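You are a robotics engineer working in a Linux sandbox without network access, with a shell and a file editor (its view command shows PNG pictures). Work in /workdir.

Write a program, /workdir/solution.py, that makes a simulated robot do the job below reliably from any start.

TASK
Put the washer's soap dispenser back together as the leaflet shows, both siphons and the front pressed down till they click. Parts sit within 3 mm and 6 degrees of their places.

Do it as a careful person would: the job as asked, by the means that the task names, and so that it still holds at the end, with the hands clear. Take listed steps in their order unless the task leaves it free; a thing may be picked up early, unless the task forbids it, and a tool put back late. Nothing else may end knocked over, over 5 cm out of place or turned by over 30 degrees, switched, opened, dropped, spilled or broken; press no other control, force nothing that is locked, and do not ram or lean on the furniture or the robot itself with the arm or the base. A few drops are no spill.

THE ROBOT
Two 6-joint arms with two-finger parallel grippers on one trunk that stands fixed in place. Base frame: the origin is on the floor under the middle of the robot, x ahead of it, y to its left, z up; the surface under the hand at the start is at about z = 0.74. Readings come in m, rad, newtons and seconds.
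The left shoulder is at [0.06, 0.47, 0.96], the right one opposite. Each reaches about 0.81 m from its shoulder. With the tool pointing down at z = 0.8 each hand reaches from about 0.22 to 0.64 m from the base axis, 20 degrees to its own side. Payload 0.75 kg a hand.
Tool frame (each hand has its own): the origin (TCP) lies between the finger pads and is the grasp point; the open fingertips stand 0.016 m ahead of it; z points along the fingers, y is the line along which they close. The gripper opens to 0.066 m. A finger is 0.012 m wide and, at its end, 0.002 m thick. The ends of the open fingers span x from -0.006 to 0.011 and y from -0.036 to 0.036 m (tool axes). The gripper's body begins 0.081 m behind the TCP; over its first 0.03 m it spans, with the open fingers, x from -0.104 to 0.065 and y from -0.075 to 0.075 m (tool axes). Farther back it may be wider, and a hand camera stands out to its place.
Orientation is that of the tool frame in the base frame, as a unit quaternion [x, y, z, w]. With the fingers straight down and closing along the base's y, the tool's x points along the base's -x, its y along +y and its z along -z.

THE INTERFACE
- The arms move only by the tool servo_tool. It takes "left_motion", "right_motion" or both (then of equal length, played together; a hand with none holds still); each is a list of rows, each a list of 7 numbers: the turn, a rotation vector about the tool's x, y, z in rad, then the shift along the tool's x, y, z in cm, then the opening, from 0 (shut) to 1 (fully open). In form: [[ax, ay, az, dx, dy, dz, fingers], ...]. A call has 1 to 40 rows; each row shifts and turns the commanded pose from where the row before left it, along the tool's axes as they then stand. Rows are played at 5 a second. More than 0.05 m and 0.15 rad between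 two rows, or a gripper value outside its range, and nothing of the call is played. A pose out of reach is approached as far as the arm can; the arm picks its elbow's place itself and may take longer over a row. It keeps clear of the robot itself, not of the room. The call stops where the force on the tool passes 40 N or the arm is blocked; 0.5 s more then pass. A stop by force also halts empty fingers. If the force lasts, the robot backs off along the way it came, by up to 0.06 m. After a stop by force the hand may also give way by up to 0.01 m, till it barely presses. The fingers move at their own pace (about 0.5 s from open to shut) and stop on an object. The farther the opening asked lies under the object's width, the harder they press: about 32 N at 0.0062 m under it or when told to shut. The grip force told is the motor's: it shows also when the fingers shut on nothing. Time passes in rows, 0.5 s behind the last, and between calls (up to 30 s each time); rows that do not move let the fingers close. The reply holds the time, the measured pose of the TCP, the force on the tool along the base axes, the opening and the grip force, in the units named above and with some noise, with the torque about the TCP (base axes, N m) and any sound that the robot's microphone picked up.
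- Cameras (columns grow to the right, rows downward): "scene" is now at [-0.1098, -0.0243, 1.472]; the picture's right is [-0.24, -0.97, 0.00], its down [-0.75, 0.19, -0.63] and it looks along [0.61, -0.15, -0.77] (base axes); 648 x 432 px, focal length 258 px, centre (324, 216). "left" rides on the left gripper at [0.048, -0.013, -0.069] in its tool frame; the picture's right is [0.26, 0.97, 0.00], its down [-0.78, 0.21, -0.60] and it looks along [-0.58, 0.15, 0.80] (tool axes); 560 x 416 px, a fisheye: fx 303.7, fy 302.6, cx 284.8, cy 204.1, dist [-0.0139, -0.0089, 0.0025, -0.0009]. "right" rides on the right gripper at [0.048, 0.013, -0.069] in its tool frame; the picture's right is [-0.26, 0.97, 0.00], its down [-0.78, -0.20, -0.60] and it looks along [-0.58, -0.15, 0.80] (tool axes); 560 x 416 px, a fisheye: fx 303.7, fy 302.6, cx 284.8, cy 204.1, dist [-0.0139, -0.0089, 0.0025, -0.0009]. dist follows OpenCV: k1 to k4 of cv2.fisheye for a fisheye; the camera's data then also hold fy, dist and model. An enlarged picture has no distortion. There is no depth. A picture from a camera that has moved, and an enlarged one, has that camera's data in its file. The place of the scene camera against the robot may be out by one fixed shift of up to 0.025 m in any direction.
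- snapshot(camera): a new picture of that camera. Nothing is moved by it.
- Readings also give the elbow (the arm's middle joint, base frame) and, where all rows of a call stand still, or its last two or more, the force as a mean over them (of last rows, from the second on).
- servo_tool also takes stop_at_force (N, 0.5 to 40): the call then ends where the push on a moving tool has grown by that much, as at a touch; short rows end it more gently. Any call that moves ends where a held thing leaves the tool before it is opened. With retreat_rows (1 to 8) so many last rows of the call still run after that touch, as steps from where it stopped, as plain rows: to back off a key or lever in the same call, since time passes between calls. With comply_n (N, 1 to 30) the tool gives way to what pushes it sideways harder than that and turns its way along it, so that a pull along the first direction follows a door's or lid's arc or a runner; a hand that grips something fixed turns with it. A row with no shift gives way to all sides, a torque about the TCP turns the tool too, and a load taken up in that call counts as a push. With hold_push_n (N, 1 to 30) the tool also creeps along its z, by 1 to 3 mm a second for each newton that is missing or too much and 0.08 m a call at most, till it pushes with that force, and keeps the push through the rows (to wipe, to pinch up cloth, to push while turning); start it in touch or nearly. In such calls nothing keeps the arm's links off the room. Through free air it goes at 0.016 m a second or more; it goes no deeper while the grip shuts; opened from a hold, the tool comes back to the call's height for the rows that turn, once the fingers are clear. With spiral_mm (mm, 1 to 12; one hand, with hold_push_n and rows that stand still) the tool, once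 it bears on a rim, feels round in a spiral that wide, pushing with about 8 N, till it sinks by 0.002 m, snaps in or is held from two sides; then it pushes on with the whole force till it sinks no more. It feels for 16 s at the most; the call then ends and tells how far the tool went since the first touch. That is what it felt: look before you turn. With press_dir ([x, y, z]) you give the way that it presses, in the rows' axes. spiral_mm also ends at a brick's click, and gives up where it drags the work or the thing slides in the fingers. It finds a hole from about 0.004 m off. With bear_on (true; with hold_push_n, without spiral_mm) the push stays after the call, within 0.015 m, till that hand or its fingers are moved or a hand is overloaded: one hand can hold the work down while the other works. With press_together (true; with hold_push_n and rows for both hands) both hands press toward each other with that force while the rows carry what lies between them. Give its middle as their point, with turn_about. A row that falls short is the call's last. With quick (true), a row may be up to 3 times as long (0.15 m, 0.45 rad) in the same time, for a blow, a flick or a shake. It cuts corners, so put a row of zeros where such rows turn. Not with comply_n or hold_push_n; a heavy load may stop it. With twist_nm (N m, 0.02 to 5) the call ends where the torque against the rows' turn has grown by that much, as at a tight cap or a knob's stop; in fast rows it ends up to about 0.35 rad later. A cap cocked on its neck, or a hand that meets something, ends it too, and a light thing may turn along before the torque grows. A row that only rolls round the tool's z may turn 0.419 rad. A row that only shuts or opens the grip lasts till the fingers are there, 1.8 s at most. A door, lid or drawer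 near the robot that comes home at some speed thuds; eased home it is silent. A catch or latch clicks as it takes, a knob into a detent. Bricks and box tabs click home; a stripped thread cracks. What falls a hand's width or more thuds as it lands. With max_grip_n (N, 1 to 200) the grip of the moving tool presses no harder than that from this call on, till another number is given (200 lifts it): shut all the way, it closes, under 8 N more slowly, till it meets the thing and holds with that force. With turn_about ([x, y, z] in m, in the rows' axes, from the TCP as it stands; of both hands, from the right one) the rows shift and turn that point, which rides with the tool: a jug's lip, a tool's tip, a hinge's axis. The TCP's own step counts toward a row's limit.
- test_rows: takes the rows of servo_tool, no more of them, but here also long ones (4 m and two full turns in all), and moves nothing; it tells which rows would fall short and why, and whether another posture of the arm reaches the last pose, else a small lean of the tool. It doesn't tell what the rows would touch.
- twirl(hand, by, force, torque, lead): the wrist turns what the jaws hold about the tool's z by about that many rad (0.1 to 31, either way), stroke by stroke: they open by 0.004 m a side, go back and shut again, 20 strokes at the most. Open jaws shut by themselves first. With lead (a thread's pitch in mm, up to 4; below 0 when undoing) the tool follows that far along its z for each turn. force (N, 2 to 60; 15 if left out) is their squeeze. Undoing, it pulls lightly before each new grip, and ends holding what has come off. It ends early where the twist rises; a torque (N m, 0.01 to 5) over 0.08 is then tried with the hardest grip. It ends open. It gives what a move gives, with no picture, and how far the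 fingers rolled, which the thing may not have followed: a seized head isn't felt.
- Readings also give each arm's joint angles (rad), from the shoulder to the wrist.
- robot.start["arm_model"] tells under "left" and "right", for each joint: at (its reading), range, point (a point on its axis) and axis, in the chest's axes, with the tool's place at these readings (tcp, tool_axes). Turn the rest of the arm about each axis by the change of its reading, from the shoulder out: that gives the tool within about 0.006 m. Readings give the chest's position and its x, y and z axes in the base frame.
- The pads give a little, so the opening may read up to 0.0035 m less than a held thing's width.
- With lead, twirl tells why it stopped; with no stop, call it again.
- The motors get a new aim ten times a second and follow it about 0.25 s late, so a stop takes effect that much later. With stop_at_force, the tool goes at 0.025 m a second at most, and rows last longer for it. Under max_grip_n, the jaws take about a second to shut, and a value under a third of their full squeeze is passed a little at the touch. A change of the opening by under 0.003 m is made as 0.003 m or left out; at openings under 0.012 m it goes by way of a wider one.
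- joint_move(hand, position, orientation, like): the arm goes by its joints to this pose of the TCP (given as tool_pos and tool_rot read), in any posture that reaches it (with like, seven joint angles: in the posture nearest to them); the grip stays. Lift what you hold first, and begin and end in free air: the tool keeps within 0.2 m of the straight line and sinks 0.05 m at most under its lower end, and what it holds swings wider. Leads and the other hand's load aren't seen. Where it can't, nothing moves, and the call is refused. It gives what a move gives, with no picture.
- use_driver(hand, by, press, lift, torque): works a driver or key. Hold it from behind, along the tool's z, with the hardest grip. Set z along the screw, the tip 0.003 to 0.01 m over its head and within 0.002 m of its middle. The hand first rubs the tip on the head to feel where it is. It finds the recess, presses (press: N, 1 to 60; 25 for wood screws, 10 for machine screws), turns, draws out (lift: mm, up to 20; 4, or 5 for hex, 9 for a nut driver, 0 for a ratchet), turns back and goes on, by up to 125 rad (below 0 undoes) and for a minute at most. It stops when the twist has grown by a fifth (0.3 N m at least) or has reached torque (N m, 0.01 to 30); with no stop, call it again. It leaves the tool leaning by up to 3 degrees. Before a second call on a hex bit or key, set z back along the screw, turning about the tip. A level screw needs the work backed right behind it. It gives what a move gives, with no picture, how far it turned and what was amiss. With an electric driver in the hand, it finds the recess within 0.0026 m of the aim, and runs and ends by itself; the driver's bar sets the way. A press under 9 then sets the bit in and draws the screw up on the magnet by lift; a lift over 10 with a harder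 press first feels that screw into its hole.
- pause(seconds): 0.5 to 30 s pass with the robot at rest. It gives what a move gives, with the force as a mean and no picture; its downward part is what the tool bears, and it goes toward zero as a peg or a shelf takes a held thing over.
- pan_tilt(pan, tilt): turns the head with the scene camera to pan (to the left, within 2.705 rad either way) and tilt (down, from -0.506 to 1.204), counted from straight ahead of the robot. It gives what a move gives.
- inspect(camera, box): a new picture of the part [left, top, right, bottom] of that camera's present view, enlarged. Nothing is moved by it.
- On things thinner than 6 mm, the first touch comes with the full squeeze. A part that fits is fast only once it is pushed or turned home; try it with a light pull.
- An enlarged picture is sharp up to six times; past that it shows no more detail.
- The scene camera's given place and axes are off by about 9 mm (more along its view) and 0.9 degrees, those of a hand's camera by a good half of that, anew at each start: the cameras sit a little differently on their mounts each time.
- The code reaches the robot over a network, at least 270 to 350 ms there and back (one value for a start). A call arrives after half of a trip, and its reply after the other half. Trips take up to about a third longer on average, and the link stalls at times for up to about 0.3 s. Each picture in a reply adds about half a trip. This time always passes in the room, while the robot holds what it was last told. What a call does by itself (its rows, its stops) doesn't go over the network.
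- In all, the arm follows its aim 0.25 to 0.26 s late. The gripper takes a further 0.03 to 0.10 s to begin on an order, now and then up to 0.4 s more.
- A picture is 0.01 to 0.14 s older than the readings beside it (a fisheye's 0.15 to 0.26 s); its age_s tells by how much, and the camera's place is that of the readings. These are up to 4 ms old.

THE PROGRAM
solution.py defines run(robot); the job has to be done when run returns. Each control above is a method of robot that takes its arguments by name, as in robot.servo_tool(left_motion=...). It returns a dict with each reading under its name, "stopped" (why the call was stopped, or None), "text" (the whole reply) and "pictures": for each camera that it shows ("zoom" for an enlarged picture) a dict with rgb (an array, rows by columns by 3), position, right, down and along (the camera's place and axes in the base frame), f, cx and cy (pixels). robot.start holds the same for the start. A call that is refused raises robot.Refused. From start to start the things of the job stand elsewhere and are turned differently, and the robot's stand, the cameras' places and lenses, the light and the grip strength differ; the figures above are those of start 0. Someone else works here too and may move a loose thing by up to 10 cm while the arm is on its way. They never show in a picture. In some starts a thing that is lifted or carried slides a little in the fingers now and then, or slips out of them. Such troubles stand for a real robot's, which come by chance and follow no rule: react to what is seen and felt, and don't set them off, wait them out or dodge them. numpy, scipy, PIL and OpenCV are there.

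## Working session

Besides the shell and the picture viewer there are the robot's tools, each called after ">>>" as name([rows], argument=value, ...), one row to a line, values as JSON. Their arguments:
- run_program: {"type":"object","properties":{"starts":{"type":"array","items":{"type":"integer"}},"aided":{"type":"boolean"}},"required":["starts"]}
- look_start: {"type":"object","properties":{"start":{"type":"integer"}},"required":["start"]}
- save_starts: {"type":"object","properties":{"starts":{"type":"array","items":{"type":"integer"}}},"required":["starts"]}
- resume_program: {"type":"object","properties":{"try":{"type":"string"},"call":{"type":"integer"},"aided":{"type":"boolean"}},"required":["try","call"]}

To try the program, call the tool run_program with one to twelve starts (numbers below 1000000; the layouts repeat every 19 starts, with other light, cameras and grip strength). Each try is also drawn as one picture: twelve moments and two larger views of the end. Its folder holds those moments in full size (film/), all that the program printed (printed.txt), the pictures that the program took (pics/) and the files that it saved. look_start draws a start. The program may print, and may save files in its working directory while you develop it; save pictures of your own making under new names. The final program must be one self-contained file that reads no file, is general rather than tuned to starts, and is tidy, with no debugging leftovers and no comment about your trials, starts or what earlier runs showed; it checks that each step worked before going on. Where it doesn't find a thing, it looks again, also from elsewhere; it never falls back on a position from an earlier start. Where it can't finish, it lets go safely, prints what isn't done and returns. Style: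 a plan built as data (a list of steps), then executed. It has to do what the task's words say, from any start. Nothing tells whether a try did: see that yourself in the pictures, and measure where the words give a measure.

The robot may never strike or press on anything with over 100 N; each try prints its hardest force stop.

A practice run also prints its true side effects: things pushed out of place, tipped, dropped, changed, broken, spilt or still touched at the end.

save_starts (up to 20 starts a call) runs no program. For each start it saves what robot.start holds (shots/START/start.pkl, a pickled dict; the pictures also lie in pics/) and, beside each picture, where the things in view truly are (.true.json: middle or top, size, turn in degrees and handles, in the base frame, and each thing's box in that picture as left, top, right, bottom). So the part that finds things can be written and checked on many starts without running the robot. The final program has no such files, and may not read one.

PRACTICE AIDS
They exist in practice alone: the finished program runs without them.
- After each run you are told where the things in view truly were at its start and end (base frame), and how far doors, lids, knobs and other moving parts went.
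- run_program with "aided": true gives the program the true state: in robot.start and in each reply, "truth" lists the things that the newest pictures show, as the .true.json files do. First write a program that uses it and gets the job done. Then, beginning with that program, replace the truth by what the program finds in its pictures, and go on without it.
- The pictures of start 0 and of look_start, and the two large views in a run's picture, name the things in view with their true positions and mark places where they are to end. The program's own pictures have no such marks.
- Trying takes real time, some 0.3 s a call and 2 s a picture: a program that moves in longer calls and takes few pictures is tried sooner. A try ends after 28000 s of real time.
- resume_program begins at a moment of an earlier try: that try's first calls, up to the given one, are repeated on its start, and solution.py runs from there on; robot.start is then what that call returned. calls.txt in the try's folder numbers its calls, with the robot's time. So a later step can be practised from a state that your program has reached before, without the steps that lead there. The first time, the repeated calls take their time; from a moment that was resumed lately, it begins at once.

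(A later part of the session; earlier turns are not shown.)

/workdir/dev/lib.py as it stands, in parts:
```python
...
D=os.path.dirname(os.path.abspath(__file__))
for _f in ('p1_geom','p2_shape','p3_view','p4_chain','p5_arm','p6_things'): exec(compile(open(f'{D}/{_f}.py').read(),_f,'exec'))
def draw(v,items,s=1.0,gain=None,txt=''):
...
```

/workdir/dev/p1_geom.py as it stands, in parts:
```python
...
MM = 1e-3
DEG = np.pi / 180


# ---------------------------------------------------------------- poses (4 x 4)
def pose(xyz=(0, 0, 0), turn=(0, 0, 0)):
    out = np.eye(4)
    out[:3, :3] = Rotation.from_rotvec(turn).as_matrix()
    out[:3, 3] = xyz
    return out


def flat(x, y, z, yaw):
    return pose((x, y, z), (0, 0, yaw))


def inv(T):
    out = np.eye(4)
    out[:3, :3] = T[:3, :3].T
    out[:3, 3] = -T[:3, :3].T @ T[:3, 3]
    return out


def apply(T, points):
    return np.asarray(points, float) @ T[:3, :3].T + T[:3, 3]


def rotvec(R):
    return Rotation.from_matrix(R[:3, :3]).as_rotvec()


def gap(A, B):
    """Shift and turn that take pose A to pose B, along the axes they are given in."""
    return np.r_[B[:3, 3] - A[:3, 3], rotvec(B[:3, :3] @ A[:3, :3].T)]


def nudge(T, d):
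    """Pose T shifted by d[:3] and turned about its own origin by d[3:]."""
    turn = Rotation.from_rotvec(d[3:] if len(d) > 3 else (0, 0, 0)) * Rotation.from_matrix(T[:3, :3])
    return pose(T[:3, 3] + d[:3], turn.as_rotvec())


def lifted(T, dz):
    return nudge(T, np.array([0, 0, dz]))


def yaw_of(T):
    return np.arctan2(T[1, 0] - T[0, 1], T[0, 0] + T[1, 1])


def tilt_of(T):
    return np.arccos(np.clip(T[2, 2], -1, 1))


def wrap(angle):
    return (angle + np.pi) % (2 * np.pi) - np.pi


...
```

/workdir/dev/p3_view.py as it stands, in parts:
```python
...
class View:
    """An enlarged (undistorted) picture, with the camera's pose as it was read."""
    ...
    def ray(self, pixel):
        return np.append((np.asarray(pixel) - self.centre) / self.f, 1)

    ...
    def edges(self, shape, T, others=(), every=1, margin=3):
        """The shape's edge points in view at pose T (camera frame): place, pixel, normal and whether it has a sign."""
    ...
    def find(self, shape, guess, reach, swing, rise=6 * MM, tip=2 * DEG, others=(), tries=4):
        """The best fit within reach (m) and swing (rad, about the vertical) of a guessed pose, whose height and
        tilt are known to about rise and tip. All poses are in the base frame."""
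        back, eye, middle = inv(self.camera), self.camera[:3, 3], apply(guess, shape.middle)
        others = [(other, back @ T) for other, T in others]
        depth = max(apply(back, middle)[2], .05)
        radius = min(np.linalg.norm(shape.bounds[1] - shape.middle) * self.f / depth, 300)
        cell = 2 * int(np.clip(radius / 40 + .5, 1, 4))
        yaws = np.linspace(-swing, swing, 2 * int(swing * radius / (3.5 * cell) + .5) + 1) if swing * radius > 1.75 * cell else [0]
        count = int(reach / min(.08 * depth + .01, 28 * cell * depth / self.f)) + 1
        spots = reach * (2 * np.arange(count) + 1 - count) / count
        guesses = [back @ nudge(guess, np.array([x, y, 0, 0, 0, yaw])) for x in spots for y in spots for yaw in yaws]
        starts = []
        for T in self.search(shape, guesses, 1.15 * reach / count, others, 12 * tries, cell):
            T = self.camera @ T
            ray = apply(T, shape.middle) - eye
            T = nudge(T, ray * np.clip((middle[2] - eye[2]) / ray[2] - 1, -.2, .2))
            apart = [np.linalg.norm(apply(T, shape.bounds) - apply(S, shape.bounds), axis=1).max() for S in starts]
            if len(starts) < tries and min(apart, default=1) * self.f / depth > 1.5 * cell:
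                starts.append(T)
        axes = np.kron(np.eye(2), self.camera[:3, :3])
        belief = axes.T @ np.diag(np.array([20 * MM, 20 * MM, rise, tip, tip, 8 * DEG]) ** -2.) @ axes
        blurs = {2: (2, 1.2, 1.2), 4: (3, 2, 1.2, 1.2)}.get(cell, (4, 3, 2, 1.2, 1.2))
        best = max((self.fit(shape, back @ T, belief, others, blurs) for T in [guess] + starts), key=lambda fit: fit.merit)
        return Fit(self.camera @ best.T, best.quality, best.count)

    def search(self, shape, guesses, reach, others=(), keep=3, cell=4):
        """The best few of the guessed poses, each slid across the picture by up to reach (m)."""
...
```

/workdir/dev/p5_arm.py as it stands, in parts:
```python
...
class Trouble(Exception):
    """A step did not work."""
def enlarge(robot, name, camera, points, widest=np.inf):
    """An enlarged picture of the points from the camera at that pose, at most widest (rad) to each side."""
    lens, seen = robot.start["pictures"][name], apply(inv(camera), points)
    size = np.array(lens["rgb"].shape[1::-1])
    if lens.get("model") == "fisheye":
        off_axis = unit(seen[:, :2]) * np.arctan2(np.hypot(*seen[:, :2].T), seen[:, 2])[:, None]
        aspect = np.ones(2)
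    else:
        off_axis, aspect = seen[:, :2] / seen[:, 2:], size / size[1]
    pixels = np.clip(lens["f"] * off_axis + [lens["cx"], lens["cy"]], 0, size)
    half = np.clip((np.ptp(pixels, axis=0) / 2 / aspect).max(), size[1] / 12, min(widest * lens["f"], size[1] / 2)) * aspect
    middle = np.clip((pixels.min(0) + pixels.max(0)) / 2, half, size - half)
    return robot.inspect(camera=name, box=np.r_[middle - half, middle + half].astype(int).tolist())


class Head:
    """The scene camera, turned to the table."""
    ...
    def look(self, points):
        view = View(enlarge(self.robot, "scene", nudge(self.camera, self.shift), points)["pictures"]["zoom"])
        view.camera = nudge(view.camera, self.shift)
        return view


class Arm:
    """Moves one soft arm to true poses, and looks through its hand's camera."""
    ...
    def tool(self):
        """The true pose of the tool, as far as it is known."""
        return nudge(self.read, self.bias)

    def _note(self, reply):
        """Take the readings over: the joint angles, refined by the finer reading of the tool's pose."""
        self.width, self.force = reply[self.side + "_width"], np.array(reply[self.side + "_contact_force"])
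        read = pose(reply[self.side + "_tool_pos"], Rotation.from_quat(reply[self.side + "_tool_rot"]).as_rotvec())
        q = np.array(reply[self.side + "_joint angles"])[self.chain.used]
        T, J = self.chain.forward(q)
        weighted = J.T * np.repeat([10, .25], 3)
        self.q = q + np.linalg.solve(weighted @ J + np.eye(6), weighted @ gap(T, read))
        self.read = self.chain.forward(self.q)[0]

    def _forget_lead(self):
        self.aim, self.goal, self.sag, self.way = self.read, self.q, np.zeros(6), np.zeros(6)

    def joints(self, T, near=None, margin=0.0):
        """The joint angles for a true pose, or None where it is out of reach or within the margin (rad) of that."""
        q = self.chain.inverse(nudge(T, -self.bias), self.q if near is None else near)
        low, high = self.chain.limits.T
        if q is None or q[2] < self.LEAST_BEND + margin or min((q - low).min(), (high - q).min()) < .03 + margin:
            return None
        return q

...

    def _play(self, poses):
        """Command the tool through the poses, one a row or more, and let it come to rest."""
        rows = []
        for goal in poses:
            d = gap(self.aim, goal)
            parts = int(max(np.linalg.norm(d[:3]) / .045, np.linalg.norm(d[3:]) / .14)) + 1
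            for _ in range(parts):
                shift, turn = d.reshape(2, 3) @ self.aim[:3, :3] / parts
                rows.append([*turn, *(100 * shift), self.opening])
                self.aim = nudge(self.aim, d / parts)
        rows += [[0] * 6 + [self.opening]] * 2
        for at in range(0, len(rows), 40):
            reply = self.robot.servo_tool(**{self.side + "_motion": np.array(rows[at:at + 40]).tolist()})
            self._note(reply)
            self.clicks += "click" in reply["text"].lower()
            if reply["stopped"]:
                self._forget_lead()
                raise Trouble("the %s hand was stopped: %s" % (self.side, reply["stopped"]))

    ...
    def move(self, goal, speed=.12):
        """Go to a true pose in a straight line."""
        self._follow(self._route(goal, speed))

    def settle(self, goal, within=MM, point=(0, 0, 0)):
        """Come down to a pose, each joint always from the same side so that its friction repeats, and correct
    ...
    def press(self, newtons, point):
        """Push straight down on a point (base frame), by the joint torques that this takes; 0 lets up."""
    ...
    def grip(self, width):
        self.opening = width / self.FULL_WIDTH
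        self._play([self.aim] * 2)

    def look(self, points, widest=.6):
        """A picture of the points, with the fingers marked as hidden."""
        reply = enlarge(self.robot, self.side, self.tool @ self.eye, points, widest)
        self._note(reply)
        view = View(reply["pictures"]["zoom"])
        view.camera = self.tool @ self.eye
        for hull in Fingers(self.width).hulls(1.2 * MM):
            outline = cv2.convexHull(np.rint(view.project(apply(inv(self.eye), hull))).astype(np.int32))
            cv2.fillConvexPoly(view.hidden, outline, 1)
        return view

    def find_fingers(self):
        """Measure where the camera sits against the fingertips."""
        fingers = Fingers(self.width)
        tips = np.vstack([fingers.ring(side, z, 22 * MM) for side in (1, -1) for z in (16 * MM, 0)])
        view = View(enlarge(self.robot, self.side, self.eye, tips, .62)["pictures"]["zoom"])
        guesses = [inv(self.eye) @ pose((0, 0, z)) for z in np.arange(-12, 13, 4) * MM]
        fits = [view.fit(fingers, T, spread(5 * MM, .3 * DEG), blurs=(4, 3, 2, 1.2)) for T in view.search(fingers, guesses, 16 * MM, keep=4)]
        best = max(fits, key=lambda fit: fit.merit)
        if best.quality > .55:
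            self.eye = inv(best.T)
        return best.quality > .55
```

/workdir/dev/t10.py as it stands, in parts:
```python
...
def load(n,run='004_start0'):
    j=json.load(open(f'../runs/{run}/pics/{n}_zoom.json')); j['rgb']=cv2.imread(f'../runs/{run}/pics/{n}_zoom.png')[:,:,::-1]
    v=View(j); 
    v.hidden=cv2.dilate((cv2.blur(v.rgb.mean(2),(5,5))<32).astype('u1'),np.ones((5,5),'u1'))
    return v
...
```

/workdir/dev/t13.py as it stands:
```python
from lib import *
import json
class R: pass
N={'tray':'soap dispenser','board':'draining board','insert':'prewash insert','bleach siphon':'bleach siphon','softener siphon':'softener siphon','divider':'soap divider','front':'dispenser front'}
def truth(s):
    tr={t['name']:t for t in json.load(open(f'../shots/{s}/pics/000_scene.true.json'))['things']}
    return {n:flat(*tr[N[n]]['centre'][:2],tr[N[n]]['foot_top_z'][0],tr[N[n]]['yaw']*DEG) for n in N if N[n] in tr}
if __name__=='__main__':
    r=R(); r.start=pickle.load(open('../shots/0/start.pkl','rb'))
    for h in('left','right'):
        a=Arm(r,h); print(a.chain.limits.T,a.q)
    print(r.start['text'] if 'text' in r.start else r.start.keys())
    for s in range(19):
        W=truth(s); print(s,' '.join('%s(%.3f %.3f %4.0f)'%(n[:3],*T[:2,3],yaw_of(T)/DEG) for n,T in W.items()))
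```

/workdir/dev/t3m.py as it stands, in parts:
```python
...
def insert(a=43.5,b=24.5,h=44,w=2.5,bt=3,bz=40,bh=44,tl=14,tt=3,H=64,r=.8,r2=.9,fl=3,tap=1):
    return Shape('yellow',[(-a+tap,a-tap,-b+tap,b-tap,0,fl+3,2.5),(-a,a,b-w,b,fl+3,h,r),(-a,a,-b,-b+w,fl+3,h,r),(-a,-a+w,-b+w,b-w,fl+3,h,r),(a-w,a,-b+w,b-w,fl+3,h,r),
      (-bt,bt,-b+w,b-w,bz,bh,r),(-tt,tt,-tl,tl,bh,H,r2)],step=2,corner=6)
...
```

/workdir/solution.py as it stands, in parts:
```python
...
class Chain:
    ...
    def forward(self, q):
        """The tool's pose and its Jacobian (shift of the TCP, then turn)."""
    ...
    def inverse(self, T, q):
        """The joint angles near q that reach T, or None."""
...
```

```bash
cd /workdir/dev; python3 - <<'E'
s=open('p5_arm.py').read()
old=s[s.index("    def joints(self"):s.index("    def _play(")]
new='''    def joints(self, T, near):
        """The joint angles near the given ones for a true pose, or None where it is out of reach."""
        q = self.chain.inverse(nudge(T, -self.bias), near)
        return q if q is not None and self._margin(q) > 0 else None

    def _margin(self, q):
        low, high = self.chain.limits.T
        return min(q[2] - self.LEAST_BEND, 2 * min((q - low).min(), (high - q).min()) - .06)

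    def room(self, T):
        """How far (rad) the joints stay from their limits at a true pose; below 0 where it is out of reach."""
        bearing = np.arctan2(*(T[:3, 3] - self.chain.shoulder)[1::-1])
        q = self.chain.inverse(nudge(T, -self.bias), np.array([bearing, .2, 1.4, 0, 1.5, wrap(bearing - yaw_of(T @ DOWN))]))
        return -1 if q is None else self._margin(wrap(q))

    def path(self, goal, speed=.12, q=None):
        """Joint angles row by row along an eased straight line, turning whichever way the wrist allows; or None."""
        first = self.q if q is None else q
        start = nudge(self.chain.forward(first)[0], self.bias)
        swing, shift = yaw_of(goal @ inv(start)), goal[:3, 3] - start[:3, 3]
        for yaw in (swing, swing - 2 * np.pi * np.sign(swing)):
            lean = rotvec(flat(0, 0, 0, -yaw) @ goal @ inv(start))
            count = int(7.5 * max(np.linalg.norm(shift), (abs(yaw) + np.linalg.norm(lean)) / 4) / speed) + 2
            rows = [first]
            for t in np.arange(1, count + 1) / count:
                s = t * t * (3 - 2 * t)
                T = nudge(nudge(start, np.r_[s * shift, s * lean]), np.r_[0, 0, 0, 0, 0, s * yaw])
                rows.append(self.joints(T, rows[-1]))
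                if rows[-1] is None:
                    break
            else:
                return rows
        return None

'''
s=s.replace(old,new)
s=s.replace('''    def find_fingers(self):''','''    def level(self, seen, yaw=None):
        """Learn how the hand truly leans from the seen pose of a thing that stands upright. Returns that pose put right."""
        before = self.tool
        self.bias = self.bias + np.r_[0, 0, 0, rotvec(flat(0, 0, 0, yaw_of(seen) if yaw is None else yaw) @ inv(seen))]
        return self.tool @ inv(before) @ seen

    def find_fingers(self):''')
open('p5_arm.py','w').write(s)
s=open('p1_geom.py').read()
s=s.replace("DEG = np.pi / 180\n","DEG = np.pi / 180\nDOWN = np.diag([-1., 1, -1, 1])     # the tool with its fingers straight down\n")
open('p1_geom.py','w').write(s)
s=open('p3_view.py').read()
s=s.replace('''        guesses = [back @ nudge(guess, np.array([x, y, 0, 0, 0, yaw])) for x in spots for y in spots for yaw in yaws]
''','''        heights = [-rise, 0, rise] if rise * radius > 3 * cell * depth else [0]
        guesses = [back @ nudge(guess, np.array([x, y, z, 0, 0, yaw])) for x in spots for y in spots for z in heights for yaw in yaws]
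''')
s=s.replace("T = nudge(T, ray * np.clip((middle[2] - eye[2]) / ray[2] - 1, -.2, .2))","height = np.clip(eye[2] + ray[2], middle[2] + heights[0], middle[2] + heights[-1])\n            T = nudge(T, ray * np.clip((height - eye[2]) / ray[2] - 1, -.2, .2))")
open('p3_view.py','w').write(s)
E
cat > p7_job.py <<'E'


class Part:
    """How a part is held and where it belongs. Lengths in mm, angles in degrees."""

    def __init__(self, seat, tab, thick, tips, lean, entry, within, clicks=False, turns=(0, 180)):
        self.seat = pose(np.array(seat) * MM)       # in the tray's frame
        self.tab = flat(tab[0] * MM, 0, 0, tab[1] * DEG)  # its x runs along the tab, its y across
        self.thick, self.tips = thick * MM, tips * MM     # the tab's thickness, and the height of the fingertips on it
        self.lean = lean * DEG                      # the best lean of the hand
        self.entry = entry * MM                     # the height over its seat at which it first meets the tray
        self.within = within * MM                   # how exactly it has to meet it
        self.clicks, self.turns = clicks, np.array(turns) * DEG


PARTS = {
    "insert": Part((-76.75, 31, 4.2), (0, 90), 6, 45, -20, 45.8, .9),
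    "bleach siphon": Part((5, 31, 4.2), (0, 0), 6, 40, -15, 32.1, .6, clicks=True),
    "softener siphon": Part((78, 31, 4.2), (0, 0), 6, 40, -15, 32.1, .6, clicks=True),
    "divider": Part((-20, -27.5, 4.2), (0, 90), 6, 47, -25, 45.8, .5),
    "front": Part((130.5, 0, .3), (4, 90), 18, 62, -10, 22.1, .4, clicks=True, turns=(0,)),
}


# ---------------------------------------------------------------- the job

TABLE = 0.74
CLEAR = TABLE + .108                # a height that is clear of everything on the table
TIPS = np.array([3.5, 0, 16]) * MM  # the middle between the fingertips, in the tool's frame
PADS = np.array([3.5, 0, 9]) * MM
PARK = {"left": flat(.42, .33, 1.02, 0) @ DOWN, "right": flat(.42, -.38, 1.02, 0) @ DOWN}


def pinch(height, yaw=0.0, lean=0.0):
    """The tool's pose with its pads round the z axis and its fingertips down to that height."""
    tips = (-7 * MM * np.sin(lean), 0, height + 4.8 * MM * abs(np.sin(lean)))
    return flat(0, 0, 0, yaw) @ pose(tips) @ DOWN @ pose(turn=(0, lean, 0)) @ pose(-TIPS)


def box_round(middle, reach):
    """The corners of a flat box on the table."""
    return np.array([(middle[0] + x, middle[1] + y, TABLE + z) for x in (-reach[0], reach[0]) for y in (-reach[1], reach[1]) for z in (0, .06)])


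class Job:
    """What is known of the table, and the steps of the plan."""

    def __init__(self, robot):
        self.left, self.right, self.head = Arm(robot, "left"), Arm(robot, "right"), Head(robot)
        self.where = {}     # the pose of each thing, as last seen
        self.seated = []    # the parts that are in the tray
        self.held = None    # the pose of the part in the right hand, in the tool's frame

    # ---- looking

    def others(self, name):
        """The things that may hide the named one."""
        return [(SHAPES[other], T) for other, T in self.where.items() if other not in (name, "board")]

    def found_tray(self, T):
        self.where["tray"] = T
        self.where.update({name: T @ PARTS[name].seat for name in self.seated})

    def get_ready(self):
        for arm in (self.left, self.right):
            arm.move(PARK[arm.side])
            arm.find_fingers()

    def survey(self):
        """Find everything with the scene camera."""
        view = self.head.look(box_round((.41, .12), (.19, .24)))
        tray = view.find(SHAPES["tray"], flat(.42, .14, TABLE, 0), .13, np.pi, rise=.03, tip=DEG, tries=6)
        if tray.quality < .55:
            raise Trouble("the tray is not in sight")
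        self.head.shift[2] += TABLE - tray.T[2, 3]
        self.found_tray(lifted(tray.T, TABLE - tray.T[2, 3]))
        view = self.head.look(box_round((.4, -.27), (.18, .29)))
        self.where["board"] = view.find(SHAPES["board"], flat(.4, -.27, TABLE, -np.pi / 2), .12, .4, tip=DEG).T
        for name, part in PARTS.items():
            guess = flat(.4, -.13 if name == "insert" else -.3, TABLE + 6 * MM, 0)
            fit = view.find(SHAPES[name], guess, .2, np.pi / len(part.turns), rise=4 * MM, tip=(4 if name == "insert" else 1) * DEG, tries=6)
            if fit.quality < .5:
                raise Trouble("the %s is not in sight" % name)
            self.where[name] = fit.T

    def see(self, arm, name, reach, near=None, rise=None):
        """Find a thing with a hand's camera, within reach of where it was last seen."""
        shape, guess = SHAPES[name], self.where[name]
        view = arm.look(apply(guess, [c + d * reach for c in shape.corners for d in (-1, 1)]) if near is None else near)
        fit = view.find(shape, guess, reach, min(8 * DEG, 4 * reach), rise=min(reach / 2, 12 * MM), tip=4 * DEG, others=self.others(name))
        if fit.quality < .5:
            raise Trouble("the %s is not where it was" % name)
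        return fit.T

    # ---- moving

    def rise(self, arm):
        """Straight up, until the fingers and what they hold are clear of everything."""
        goal = self.over(arm, arm.tool)
        if goal[2, 3] > arm.tool[2, 3] + 5 * MM:
            arm.move(goal, .06)

    def over(self, arm, T):
        lowest = apply(T, TIPS) if self.held is None or arm is self.left else (T @ self.held)[:3, 3]
        return lifted(T, max(0, CLEAR - lowest[2]))

    def take(self, arm, name, hold, depth, thick):
        """Come down on a thing until the tool has the pose hold in its frame, and shut the fingers on it."""
        arm.grip(thick + 18 * MM)
        for _ in range(4):
            goal = lifted(self.where[name] @ hold, depth + 4 * MM)
            arm.settle(goal, .8 * MM, PADS)
            self.where[name] = self.see(arm, name, 10 * MM)
            if np.linalg.norm(gap(arm.tool, self.where[name] @ hold)[:2]) < 1.5 * MM:
                break
        arm.shift(gap(arm.tool, self.where[name] @ hold)[:3] * [0, 0, 1])
        self.where[name] = self.see(arm, name, 5 * MM)
        held = inv(arm.tool) @ self.where[name]
        arm.grip(0)
        if not thick - 4 * MM < arm.width < thick + 2 * MM:
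            raise Trouble("the %s hand has missed the %s" % (arm.side, name))
        return held

    # ---- the tray

    def bring_tray(self):
        """The left hand takes the tray by its middle wall and sets it beside the board, front end first."""
        arm, tray = self.left, self.where["tray"]
        edge = max(apply(T, SHAPES[name].corners)[:, 1].max() for name, T in self.where.items() if name not in ["tray"] + self.seated)
        spin, goal = (.35, edge + .16), flat(.365, max(.02, edge + .08), TABLE, np.pi)
        tips = (43.5 if self.seated else 32) * MM
        holds = [pose((8 * MM, 3.5 * MM, 0)) @ pinch(tips, yaw) for yaw in (0, np.pi)]
        stops = [tray, flat(*spin, TABLE, yaw_of(tray)), flat(*spin, TABLE, np.pi), goal]
        hold = max(holds, key=lambda hold: min(.5, *(arm.room(T @ hold) for T in stops)) - .05 * abs(wrap(yaw_of(goal @ hold @ DOWN) + .8)))
        arm.move(self.over(arm, tray @ hold))
        seen = arm.level(self.see(arm, "tray", 45 * MM), yaw_of(tray))
        shift = (seen - tray)[:3, 3] * [1, 1, 0]
        self.head.shift += shift
        self.where = {name: nudge(T, shift) for name, T in self.where.items()}
        self.found_tray(seen)
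        hold = inv(self.take(arm, "tray", hold, 50 * MM - tips, 3 * MM))
        height = self.where["tray"][2, 3] - TABLE
        for T in [self.where["tray"]] + [nudge(T, shift * [0, 1, 0] + [0, 0, height]) for T in stops[1:]]:
            arm.move(lifted(T @ hold, 8 * MM), .1)
        arm.settle(T @ hold, 3 * MM)
        arm.grip(21 * MM)
        self.found_tray(arm.tool @ inv(hold))
        self.rise(arm)
        arm.move(PARK["left"])

    # ---- a part

    def choose(self, name):
        """The grip on a part, and the way round in its seat, that leave the right arm most room."""
        arm, part, options = self.right, PARTS[name], []
        for yaw, lean, turn in itertools.product((0, np.pi), np.arange(-35, 11, 5) * DEG, part.turns):
            hold = part.tab @ pinch(part.tips, yaw, lean)
            here, there = self.where[name] @ hold, self.where["tray"] @ part.seat @ flat(0, 0, 0, turn) @ hold
            room = min(arm.room(lifted(T, dz)) for T in (here, there) for dz in (0, CLEAR - TABLE))
            options.append((min(room, .5) - .4 * abs(lean - part.lean), room, hold, turn))
        _, room, hold, turn = max(options, key=lambda option: option[0])
        if room < 0:
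            raise Trouble("the %s is out of reach" % name)
        return hold, part.seat @ flat(0, 0, 0, turn)

    def pinched(self, name, held):
        """The pose in the hand with the tab flat between the pads."""
        tab = held @ PARTS[name].tab
        across = tab[:3, 1] * np.sign(tab[1, 1])
        held = pose(PADS, np.cross(across, [0, 1, 0])) @ pose(-PADS) @ held
        return nudge(held, np.array([0, -(held @ PARTS[name].tab)[1, 3], 0]))

    def see_both(self, name, reach):
        """Look at the held part and the tray in one picture."""
        arm, shape, part = self.right, SHAPES[name], PARTS[name]
        seat = apply(self.where["tray"] @ part.seat, shape.middle)
        view = arm.look([*apply(arm.tool @ self.held, shape.corners), *(seat + np.array([-1, 1])[:, None] * (.04, .04, 0)),
                         *(seat + np.array([-1, 1])[:, None] * (.04, -.04, 0))], .7)
        start = inv(arm.eye) @ self.pinched(name, self.held)
        lever = np.eye(6)
        lever[:3, 3:] = np.cross(apply(inv(arm.eye), PADS) - start[:3, 3], np.eye(3))
        axes = np.kron(np.eye(2), arm.eye[:3, :3]) @ lever
        belief = axes.T @ np.diag(np.array([3 * MM, .7 * MM, 3 * MM, .7 * DEG, 5 * DEG, .7 * DEG]) ** -2.) @ axes
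        fit = view.fit(shape, start, belief)
        if fit.quality < .5:
            raise Trouble("the %s is not seen in the hand" % name)
        self.held = arm.eye @ fit.T
        self.where[name] = arm.tool @ self.held
        fit = view.find(SHAPES["tray"], self.where["tray"], reach, min(8 * DEG, 4 * reach), rise=min(reach / 2, 12 * MM), tip=3 * DEG,
                        others=self.others("tray"))
        if fit.quality < .5:
            raise Trouble("the tray is not where it was")
        self.found_tray(arm.level(fit.T))

    def put_in(self, name):
        arm, part, shape = self.right, PARTS[name], SHAPES[name]
        hold, seat = self.choose(name)
        arm.grip(part.thick + 18 * MM)
        arm.move(self.over(arm, self.where[name] @ hold))
        self.where[name] = self.see(arm, name, 35 * MM)
        self.held = self.pinched(name, self.take(arm, name, hold, shape.bounds[1, 2] - part.tips, part.thick))
        self.rise(arm)
        arm.move(self.over(arm, self.where["tray"] @ seat @ inv(self.held)))
        self.see_both(name, 30 * MM)
        for height in (20 * MM, 3 * MM, 3 * MM, 3 * MM, 3 * MM):
            goal = lambda: self.where["tray"] @ pose((0, 0, part.entry + height)) @ seat
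            arm.settle(goal() @ inv(self.held), part.within * (.6 if height < 5 * MM else 3), self.held[:3, 3])
            self.see_both(name, 6 * MM)
            miss = gap(arm.tool @ self.held, goal())
            if height < 5 * MM and np.hypot(*miss[:2]) < part.within and np.linalg.norm(miss[3:]) < DEG:
                break
        left = part.entry + height - miss[2]
        short = arm.shift([0, 0, -height - 9 * MM])
        self.see_both(name, 6 * MM)
        short = arm.shift([0, 0, height + 9 * MM - left])
        self.see_both(name, 6 * MM)
        clicks = arm.clicks
        for newtons in np.arange(3, 40, 3) if part.clicks else [3]:
            arm.press(newtons, apply(arm.tool, PADS))
            if arm.clicks > clicks:
                break
        arm.press(0, apply(arm.tool, PADS))
        self.see_both(name, 6 * MM)
        arm.grip(part.thick + 14 * MM)
        self.held = None
        self.seated.append(name)
        self.rise(arm)
        self.found_tray(arm.level(self.see(arm, "tray", 10 * MM)))
        self.see(arm, name, 10 * MM)

    def finish(self):
        self.right.move(PARK["right"])


PLAN = [
    ("get_ready",),
    ("survey",),
    ("bring_tray",),
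    ("put_in", "insert"),
    ("put_in", "bleach siphon"),
    ("put_in", "softener siphon"),
    ("put_in", "divider"),
    ("put_in", "front"),
    ("finish",),
]


def run(robot):
    job = Job(robot)
    for step, *things in PLAN:
        try:
            getattr(job, step)(*things)
        except Trouble as trouble:
            print("Not done:", step, *things, "-", trouble)
            return
E
cat > dbg.py <<'E'


# ================================================================ development hooks
import pickle as _pk, time as _time, traceback as _tb
np.set_printoptions(precision=1, suppress=True, linewidth=200)
_LOG = open("log.txt", "w"); _S = dict(n=0, depth=0, t=0, view=None, items=[], job=None, tag="")
_NAME = {id(s): n for n, s in SHAPES.items()}
def _log(*a): print("%3d %5.0f" % (_S["n"], _S["t"]), "  " * _S["depth"] + " ".join(str(x) for x in a), file=_LOG, flush=True)
def _f(d): return "%s mm %s deg" % (d[:3] * 1e3, d[3:] / DEG)
def _p(T): return "(%.1f %.1f %.1f) yaw %.1f tilt %.1f" % (*(T[:3, 3] * 1e3), yaw_of(T) / DEG, tilt_of(T) / DEG)
def _flush():
    v = _S["view"]
    if v is None: return
    im = v.rgb[:, :, ::-1]; im = np.ascontiguousarray(np.clip(im * 235 / np.percentile(im, 99), 0, 255).astype("u1"))
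    txt = ["%d %s" % (v._n, v._tag)]
    for shape, T, others, q in _S["items"]:
        _, px, _, sg = v.edges(shape, T, others)
        for p in px: cv2.circle(im, tuple(np.rint(p * 16).astype(int)), 13, (0, 0, 255) if _NAME.get(id(shape)) == "tray" else (255, 0, 255), -1, cv2.LINE_AA, 4)
        txt.append("%s %.2f" % (_NAME.get(id(shape), "")[:6], q))
    for c, w in (((0, 0, 0), 3), ((255, 255, 255), 1)): cv2.putText(im, " ".join(txt), (5, 18), 0, .55, c, w)
    cv2.imwrite("v%03d.jpg" % v._n, im, [cv2.IMWRITE_JPEG_QUALITY, 85])
    with open("views.pkl", "ab") as f: _pk.dump((v._n, v._tag, v.camera, np.packbits(v.hidden), v._calls, [(_NAME.get(id(s)), T, [(_NAME[id(a)], b) for a, b in o], q) for s, T, o, q in _S["items"]]), f)
    _S["view"] = None
_vi = View.__init__
def _init(self, p):
    _flush(); _vi(self, p); self._n, self._tag, self._calls, self._in = _S["n"], _S["tag"], [], 0; _S["view"], _S["items"] = self, []
View.__init__ = _init
_find, _fit = View.find, View.fit
def _findw(self, shape, guess, *a, **k):
    self._in += 1; t = _time.process_time(); F = _find(self, shape, guess, *a, **k); self._in -= 1
    back = inv(self.camera); self._calls.append((_NAME[id(shape)], guess, a, {**k, "others": [(_NAME[id(s)], T) for s, T in k.get("others", ())]}))
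    if self is _S["view"]: _S["items"].append((shape, back @ F.T, [(s, back @ T) for s, T in k.get("others", ())], F.quality))
    _log("find", _NAME[id(shape)], "q%.2f n%d" % (F.quality, F.count), _p(F.T), "d", _f(gap(guess, F.T)), "%.1fs" % (_time.process_time() - t)); return F
def _fitw(self, shape, start, belief=None, others=(), **k):
    F = _fit(self, shape, start, belief, others, **k)
    if not self._in and id(shape) in _NAME:
        _S["items"].append((shape, F.T, others, F.quality)); _log("fit", _NAME[id(shape)], "q%.2f n%d" % (F.quality, F.count), "d", _f(gap(start, F.T)))
    return F
View.find = _findw
View.fit = lambda self, shape, start, belief=None, others=(), blurs=(3, 2, 1.2, 1.2): _fitw(self, shape, start, belief, others, blurs=blurs)
def _wrap(cls, name, after):
    f = getattr(cls, name)
    def g(self, *a, **k):
        n = _S["n"]; r = f(self, *a, **k); _log(name, after(self, a, k, r, _S["n"] - n)); return r
    setattr(cls, name, g)
_wrap(Arm, "move", lambda s, a, k, r, n: "%s bend %.2f miss %s" % (_p(a[0] @ DOWN), s.q[2], _f(gap(a[0], s.tool))))
_wrap(Arm, "settle", lambda s, a, k, r, n: "x%d bend %.2f miss %s" % (n, s.q[2], _f(gap(a[0], s.tool))))
_wrap(Arm, "shift", lambda s, a, k, r, n: "%s short %s F %s" % (np.array(a[0]) * 1e3, r * 1e3, s.force))
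_wrap(Arm, "press", lambda s, a, k, r, n: "%.0f N: %s F %s clicks %d w %.1f" % (a[0], _p(s.tool @ DOWN), s.force, s.clicks, s.width * 1e3))
_wrap(Arm, "grip", lambda s, a, k, r, n: "%.1f -> %.1f" % (a[0] * 1e3, s.width * 1e3))
_wrap(Arm, "find_fingers", lambda s, a, k, r, n: "%s %s" % (r, s.eye[:3, 3] * 1e3))
_wrap(Arm, "level", lambda s, a, k, r, n: "bias %s" % (s.bias[3:] / DEG))
def _rel(job, name):
    T = inv(job.where["tray"] @ PARTS[name].seat) @ job.right.tool @ job.held
    if T[0, 0] < 0: T = T @ flat(0, 0, 0, np.pi)
    return "off seat " + _f(gap(np.eye(4), T)) + " pads " + _f(gap(np.eye(4), inv(job.held) @ pose(PADS)))[:20]
_wrap(Job, "see_both", lambda s, a, k, r, n: _rel(s, a[0]))
_wrap(Job, "choose", lambda s, a, k, r, n: "hold %s" % _p(r[0] @ DOWN))
def _step(name):
    f = getattr(Job, name)
    def g(self, *a, **k):
        _S["job"] = self; _S["tag"] = " ".join([name, *[x for x in a if isinstance(x, str)]]); _log("==", _S["tag"])
        with open("state%03d.pkl" % _S["n"], "wb") as o: _pk.dump((name, a, _state(self)), o)
        _S["depth"] += 1
        try: return f(self, *a, **k)
        except Trouble as e: _log("!! TROUBLE", e); raise
        finally: _S["depth"] -= 1
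    setattr(Job, name, g)
def _state(job):
    plain = lambda o: {k: v for k, v in vars(o).items() if k not in ("robot", "chain")}
    return {k: plain(v) if isinstance(v, (Arm, Head)) else v for k, v in vars(job).items()}
for _n in {s[0] for s in PLAN}: _step(_n)
class _Robot:
    def __init__(self, r): self._r, self.start, self.Refused = r, r.start, r.Refused
    def __getattr__(self, name):
        def call(**k):
            r = getattr(self._r, name)(**k); _S["n"] += 1; _S["t"] = r.get("time", _S["t"])
            extra = [l for l in r["text"].splitlines() if not l.startswith(("time", "left_", "right_", "chest", "head"))]
            if name == "servo_tool" and extra: _log("   >", " | ".join(extra)[:260])
            return r
        return call
_run = run
def run(robot):
    try:
        if _RESUME:
            import base64, zlib
            start, n, (name, a, state) = _pk.loads(zlib.decompress(base64.b64decode(_RESUME)))
            r = _Robot(robot); r.start = start; _S["n"] = n
            for side in ("left", "right", "scene"): start["pictures"][side]["rgb"] = np.zeros(start["pictures"][side]["rgb"], "u1")
            def init(job, robot):
                job.left, job.right, job.head = Arm(r, "left"), Arm(r, "right"), object.__new__(Head); job.head.robot = r
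                for k, v in state.items():
                    if k in ("left", "right", "head"): vars(getattr(job, k)).update(v)
                    else: setattr(job, k, v)
            Job.__init__ = init
            del PLAN[:PLAN.index((name, *a))]
            _run(r)
        else: _run(_Robot(robot))
    except Exception: _log(_tb.format_exc()); print(_tb.format_exc()[-600:])
    finally: _flush()
E
cat > mk.py <<'E'
"""mk.py [final | RUN CALL]: builds solution.py"""
import sys,glob,pickle,base64,zlib,os,re
D=os.path.dirname(os.path.abspath(__file__))
src=''.join(open(f).read() for f in sorted(glob.glob(D+'/p[0-9]_*.py')))
a=sys.argv[1:]
if a[:1]!=['final']:
    res=''
    if a:
        s=int(re.search(r'start(\d+)',a[0]).group(1)); st=pickle.load(open(f'{D}/../shots/{s}/start.pkl','rb'))
        for p in st['pictures'].values(): p['rgb']=p['rgb'].shape
        res=base64.b64encode(zlib.compress(pickle.dumps((st,int(a[1]),pickle.load(open(f'{D}/../runs/{a[0]}/state{int(a[1]):03d}.pkl','rb')))))).decode()
    src+=open(D+'/dbg.py').read()+'_RESUME = %r\n'%res
compile(src,'s','exec'); open(D+'/../solution.py','w').write(src)
E
cat > sh.py <<'E'
"""sh.py RUN [from to] [cols] [size]: sheet of the overlays"""
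import sys,glob,cv2,numpy as np
a=sys.argv; run=glob.glob('/workdir/runs/'+a[1]+'*')[0]; fs=sorted(glob.glob(run+'/v*.jpg'))
if len(a)>2:
    if ',' in a[2]: fs=[f for f in fs if int(f[-7:-4]) in map(int,a[2].strip(',').split(','))]
    else: lo,hi=map(int,a[2].split('-')); fs=[f for f in fs if lo<=int(f[-7:-4])<=hi]
cols=int(a[3]) if len(a)>3 else 4; n=int(a[4]) if len(a)>4 else 420
ims=[]
for f in fs:
    im=cv2.imread(f); s=n/max(im.shape[:2]); im=cv2.resize(im,None,fx=s,fy=s,interpolation=cv2.INTER_AREA if s<1 else cv2.INTER_CUBIC); ims.append(np.pad(im,((0,n-im.shape[0]),(0,n-im.shape[1]),(0,0))))
while len(ims)%cols: ims.append(ims[0]*0)
cv2.imwrite('/tmp/a.jpg',np.vstack([np.hstack(ims[i:i+cols]) for i in range(0,len(ims),cols)]))
E
sed -i "s/'p6_things')/'p6_things','p7_job')/" lib.py
cat > t14.py <<'E'
from t13 import *
import time
for s in range(19):
    r=R(); r.start=pickle.load(open(f'../shots/{s}/start.pkl','rb'))
    j=object.__new__(Job); j.left,j.right=Arm(r,'left'),Arm(r,'right'); j.where=truth(s); j.seated=[]
    edge=max(apply(T,SHAPES[n].corners)[:,1].max() for n,T in j.where.items() if n!='tray'); tray=j.where['tray']
    goal=j.where['tray']=flat(.365,max(.02,edge+.08),TABLE,np.pi); o='%2d y%.3f'%(s,goal[1,3]); t=time.time()
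    o+=' L '+' '.join('%.2f'%min(j.left.room(lifted(T@pinch(.032,y),dz)) for T in(tray,goal) for dz in (0,.076)) for y in(0,np.pi))
    for n in PARTS:
        try:
            h,seat=j.choose(n); f=lambda T:min(j.right.room(lifted(T,dz)) for dz in(0,.108))
            o+=' | %3.0f y%4.0f %.2f %.2f'%(np.arcsin(h[2,0])/DEG,yaw_of(goal@seat@h@DOWN)/DEG,f(j.where[n]@h),f(goal@seat@h))
        except Trouble as e: o+=' | --'
    print(o,'%.0fs'%(time.time()-t))
E
python3 t14.py; python3 mk.py
```

```text
 0 y0.020 L 0.56 0.54 | -20 y  90 1.18 0.60 | -15 y  -0 1.69 0.79 | -15 y  -0 1.48 0.98 | -25 y  90 1.60 0.65 |   5 y -90 1.38 0.48 1s
 1 y0.033 L 0.73 0.70 | -20 y  90 1.20 0.51 | -15 y  -0 1.61 0.70 | -15 y 180 1.21 0.59 | -25 y  90 1.30 0.56 |   5 y  90 0.47 0.48 1s
 2 y0.020 L 0.65 0.62 | -20 y  90 1.47 0.60 | -15 y  -0 0.81 0.79 | -15 y 180 1.13 0.68 | -25 y  90 1.35 0.65 |   0 y  90 0.56 0.74 1s
 3 y0.027 L 0.03 0.67 | -20 y  90 1.37 0.55 | -15 y  -0 0.98 0.74 | -15 y 180 0.92 0.63 | -25 y  90 1.75 0.60 |   0 y  90 0.48 0.69 1s
 4 y0.020 L 0.65 0.62 | -20 y  90 1.58 0.60 | -15 y  -0 1.30 0.79 | -15 y 180 0.99 0.68 | -25 y  90 1.52 0.65 |   5 y -90 1.47 0.48 1s
 5 y0.047 L 0.81 -0.08 | -25 y  90 0.58 0.55 | -15 y  -0 0.93 0.60 | -15 y  -0 0.76 0.82 | -30 y  90 1.71 0.57 | -10 y  90 0.51 0.81 1s
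 6 y0.020 L 0.65 0.62 | -20 y  90 1.13 0.60 | -15 y  -0 1.50 0.79 | -15 y 180 1.14 0.68 | -25 y  90 1.58 0.65 |   5 y -90 1.39 0.48 1s
 7 y0.032 L 0.72 0.69 | -20 y  90 1.07 0.52 | -15 y  -0 1.16 0.71 | -15 y 180 0.82 0.60 | -25 y  90 1.69 0.57 | -10 y -90 1.59 0.36 1s
 8 y0.039 L 0.76 0.73 | -20 y  90 1.11 0.47 | -15 y  -0 1.56 0.66 | -15 y 180 1.16 0.54 | -25 y  90 1.39 0.52 |  10 y -90 1.50 0.50 1s
 9 y0.020 L 0.65 0.62 | -20 y  90 1.34 0.60 | -15 y  -0 1.07 0.79 | -15 y 180 1.42 0.68 | -25 y  90 1.33 0.65 |   5 y -90 1.63 0.48 1s
10 y0.083 L 0.98 0.39 | -35 y  90 0.86 0.47 | -25 y  -0 1.70 0.44 | -15 y  -0 0.90 0.55 | -35 y  90 1.56 0.40 |  10 y -90 1.33 0.43 2s
11 y0.020 L 0.58 0.62 | -20 y  90 1.09 0.60 | -15 y  -0 0.88 0.79 | -15 y 180 1.20 0.68 | -25 y  90 1.29 0.65 |   5 y  90 0.48 0.60 1s
12 y0.076 L 0.95 0.92 | -35 y  90 1.16 0.52 | -25 y  -0 0.72 0.51 | -15 y  -0 1.20 0.62 | -35 y  90 1.11 0.45 |  10 y -90 1.65 0.44 2s
13 y0.045 L 0.79 0.77 | -25 y  90 1.48 0.56 | -15 y  -0 1.07 0.61 | -15 y  -0 0.82 0.84 | -30 y  90 1.75 0.58 |   0 y  90 0.46 0.54 1s
14 y0.049 L 0.81 -0.18 | -25 y  90 1.11 0.53 | -15 y  -0 1.41 0.59 | -15 y  -0 1.20 0.81 | -30 y  90 1.20 0.56 |  10 y -90 1.65 0.49 1s
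15 y0.020 L 0.65 0.62 | -20 y  90 1.38 0.60 | -15 y  -0 1.57 0.79 | -15 y 180 1.20 0.68 | -25 y  90 1.29 0.65 |   5 y  90 0.48 0.60 1s
16 y0.020 L 0.63 0.62 | -20 y  90 0.98 0.60 | -15 y  -0 0.57 0.79 | -15 y 180 1.40 0.68 | -25 y  90 0.92 0.65 |   5 y -90 1.60 0.48 1s
17 y0.020 L 0.65 0.62 | -20 y  90 1.29 0.60 | -15 y  -0 0.88 0.79 | -15 y 180 1.20 0.68 | -25 y  90 1.29 0.65 |   5 y  90 0.48 0.60 1s
18 y0.020 L 0.65 0.62 | -20 y  90 1.46 0.60 | -15 y  -0 1.36 0.79 | -15 y 180 1.07 0.68 | -25 y  90 1.59 0.65 |   5 y -90 1.45 0.48 1s
```

>>> run_program(starts=[0])

```text
start 0: the program ran to its end; ended at 21 s after 10 calls; force stops 0; side effects: none; picture: runs/017_start0/film.png
truly, at the start (base frame, m): soap dispenser middle [0.447, 0.073, 0.765], turned -164.0 degrees; soap divider middle [0.429, -0.348, 0.778], turned -82.0 degrees; prewash insert middle [0.448, -0.154, 0.778], turned -97.0 degrees; bleach siphon middle [0.364, -0.247, 0.774], turned 76.0 degrees; softener siphon middle [0.442, -0.257, 0.774], turned -172.0 degrees; dispenser front middle [0.439, -0.422, 0.786], turned -82.0 degrees; draining board middle [0.421, -0.291, 0.752], turned -82.0 degrees; network plug middle [0.566, -0.538, 0.746], turned 90.0 degrees; dispenser leaflet middle [0.767, -0.15, 0.873], turned -81.0 degrees; network plug middle [0.566, -0.582, 0.746], turned 90.0 degrees; bottom letter boxes door middle [0.547, -0.706, 1.07], turned to 0.0 degrees (shut 0.0, open 105.0); power plug middle [0.568, -0.638, 0.745], turned 90.0 degrees
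truly, at the end (base frame, m): soap dispenser middle [0.447, 0.073, 0.765], turned -164.0 degrees; soap divider middle [0.429, -0.348, 0.778], turned -82.0 degrees; prewash insert middle [0.448, -0.154, 0.778], turned -97.0 degrees; bleach siphon middle [0.364, -0.247, 0.774], turned 76.0 degrees; softener siphon middle [0.442, -0.257, 0.774], turned -172.0 degrees; dispenser front middle [0.439, -0.422, 0.786], turned -82.0 degrees; draining board middle [0.421, -0.291, 0.752], turned -82.0 degrees; network plug middle [0.566, -0.538, 0.746], turned 90.0 degrees; bottom letter boxes door middle [0.547, -0.706, 1.07], turned to 0.0 degrees (shut 0.0, open 105.0); network plug middle [0.566, -0.582, 0.746], turned 90.0 degrees; dispenser leaflet middle [0.767, -0.15, 0.873], turned -81.0 degrees; third letter boxes door middle [0.547, -0.706, 1.21], turned to 0.0 degrees (shut 0.0, open 105.0); teal t-shirt middle [0.63, 0.433, 0.781], its own corners (two of the hem, then the upper outer ends) [[0.694, 0.433, 0.746], [0.633, 0.43, 0.746], [0.595, 0.527, 0.746], [0.68, 0.352, 0.746]], the middle of its top edge [0.555, 0.462, 0.751], 18% lying open; power plug middle [0.568, -0.638, 0.745], turned 90.0 degrees; blue network lead middle [0.698, -0.56, 0.743]
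truly, parts that move: bottom letter boxes door turns from 0 (shut) to 105 (open) degrees: 0 at the start, 0 to 0 on the way, 0 at the end; third letter boxes door turns from 0 (shut) to 105 (open) degrees: 0 at the start, 0 to 0 on the way, 0 at the end
, in bring_tray
    seen = arm.level(self.see(arm, "tray", 45 * MM), yaw_of(tray))
                     ~~~~~~~~^^^^^^^^^^^^^^^^^^^^^^
  File "solution.py", line 771, in see
    view = arm.look(apply(guess, [c + d * reach for c in shape.corners for d in (-1, 1)]) if near is None else near)
  File "solution.py", line 627, in look
    self._note(reply)
    ~~~~~~~~~~^^^^^^^
  File "solution.py", line 501, in _note
    self.width, self.force = reply[self.side + "_width"], np.array(reply[self.side + "_contact_force"])
                             ~~~~~^^^^^^^^^^^^^^^^^^^^^^
KeyError: 'left_width'
```

```bash
cd /workdir/dev; cat ../runs/017_start0/log.txt | head -30; python3 - <<'E'
s=open('p5_arm.py').read()
s=s.replace('''        reply = enlarge(self.robot, self.side, self.tool @ self.eye, points, widest)
        self._note(reply)
        view = View(reply["pictures"]["zoom"])
''','''        view = View(enlarge(self.robot, self.side, self.tool @ self.eye, points, widest))
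''')
s=s.replace('.astype(int).tolist())\n','.astype(int).tolist())["pictures"]["zoom"]\n')
s=s.replace('points)["pictures"]["zoom"])','points))').replace('tips, .62)["pictures"]["zoom"])','tips, .62))')
open('p5_arm.py','w').write(s)
E
grep -n zoom p5_arm.py; python3 mk.py; cat ../runs/017_start0/pics/010_zoom.json
```

```text
  2     1 == get_ready
  3     7      > left joints allow a turn about the tool's z of: [3.316, -2.618]
  3     7   move (420.0 330.0 1020.0) yaw 0.0 tilt 0.0 bend 1.59 miss [-0.8 -1.4 -2.3] mm [-0.5  0.6 -0.2] deg
  4     7   find_fingers True [ 51.  -17.  -75.1]
  5    10      > right joints allow a turn about the tool's z of: [2.793, -3.142]
  5    10   move (420.0 -380.0 1020.0) yaw 0.0 tilt 0.0 bend 1.65 miss [-0.6  0.6 -1.3] mm [ 0.2  0.5 -0.1] deg
  6    10   find_fingers True [ 44.5  10.2 -62.9]
  6    10 == survey
  7    10   find tray q0.80 n1187 (458.2 84.2 722.2) yaw -163.6 tilt 0.8 d [ 38.2 -55.8 -17.8] mm [   0.5    1.  -163.6] deg 0.7s
  8    10   find board q0.81 n405 (431.4 -280.0 738.1) yaw -82.3 tilt 0.8 d [ 31.4 -10.   -1.9] mm [0.2 0.8 7.7] deg 0.1s
  8    10   find insert q0.69 n461 (456.5 -141.6 743.7) yaw 83.7 tilt 2.8 d [ 56.5 -11.6  -2.3] mm [ 2.9  0.9 83.7] deg 0.8s
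  8    10   find bleach siphon q0.74 n276 (372.8 -235.0 747.0) yaw 76.0 tilt 0.8 d [-27.2  65.    1. ] mm [-0.5 -0.7 76. ] deg 0.4s
  8    10   find softener siphon q0.85 n303 (450.0 -244.5 746.7) yaw 8.0 tilt 0.8 d [50.  55.5  0.7] mm [ 0.2 -0.8  8. ] deg 0.4s
  8    10   find divider q0.69 n246 (439.4 -336.2 744.6) yaw -84.1 tilt 0.7 d [ 39.4 -36.2  -1.4] mm [ -0.4  -0.7 -84.1] deg 0.3s
  8    10   find front q0.83 n234 (450.4 -417.3 742.6) yaw 97.5 tilt 0.5 d [  50.4 -117.3   -3.4] mm [-0.2  0.6 97.5] deg 0.4s
  8    10 == bring_tray
  9    20      > left joints allow a turn about the tool's z of: [4.014, -1.92]
  9    20   move (454.6 78.9 864.0) yaw 16.4 tilt 0.8 bend 0.91 miss [ 0.1 -0.3 -4.4] mm [-0.1  0.6  0.4] deg
 10    20 Traceback (most recent call last):
  File "solution.py", line 1035, in run
    else: _run(_Robot(robot))
          ~~~~^^^^^^^^^^^^^^^
  File "solution.py", line 934, in run
    getattr(job, step)(*things)
    ~~~~~~~~~~~~~~~~~~^^^^^^^^^
  File "solution.py", line 1002, in g
    try: return f(self, *a, **k)
                ~^^^^^^^^^^^^^^^
  File "solution.py", line 818, in bring_tray
    seen = arm.level(self.see(arm, "tray", 45 * MM), yaw_of(tray))
21:    return robot.inspect(camera=name, box=np.r_[middle - half, middle + half].astype(int).tolist())["pictures"]["zoom"]cat: ../runs/017_start0/pics/010_zoom.json: No such file or directory
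```

```bash
cd /workdir/dev; python3 - <<'E'
s=open('p5_arm.py').read()
old=s[s.index("    def _note(self"):s.index("    def _forget_lead")]
new='''    def _note(self, reply):
        self.width, self.force = reply[self.side + "_width"], np.array(reply[self.side + "_contact_force"])
        self.q = np.array(reply[self.side + "_joint angles"])[self.chain.used]
        self._refine(pose(reply[self.side + "_tool_pos"], Rotation.from_quat(reply[self.side + "_tool_rot"]).as_rotvec()))

    def _refine(self, read):
        """Correct the joint angles by the finer reading of the tool's pose."""
        T, J = self.chain.forward(self.q)
        weighted = J.T * np.repeat([10, .25], 3)
        self.q = self.q + np.linalg.solve(weighted @ J + np.eye(6), weighted @ gap(T, read))
        self.read = self.chain.forward(self.q)[0]

'''
s=s.replace(old,new)
open('p5_arm.py','w').write(s)
E
python3 - <<'E'
import pickle,numpy as np,sys
sys.path.insert(0,'/workdir/dev')
from lib import *
d=pickle.load(open('/workdir/runs/004_start0/log.pkl','rb'))
print(type(d),len(d)); 
x=d[0]; print(type(x), [type(y) for y in x] if isinstance(x,(list,tuple)) else x.keys())
E
```

```text
<class 'list'> 58
<class 'dict'> dict_keys(['tag', 'cam', 'pic', 'read'])
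```

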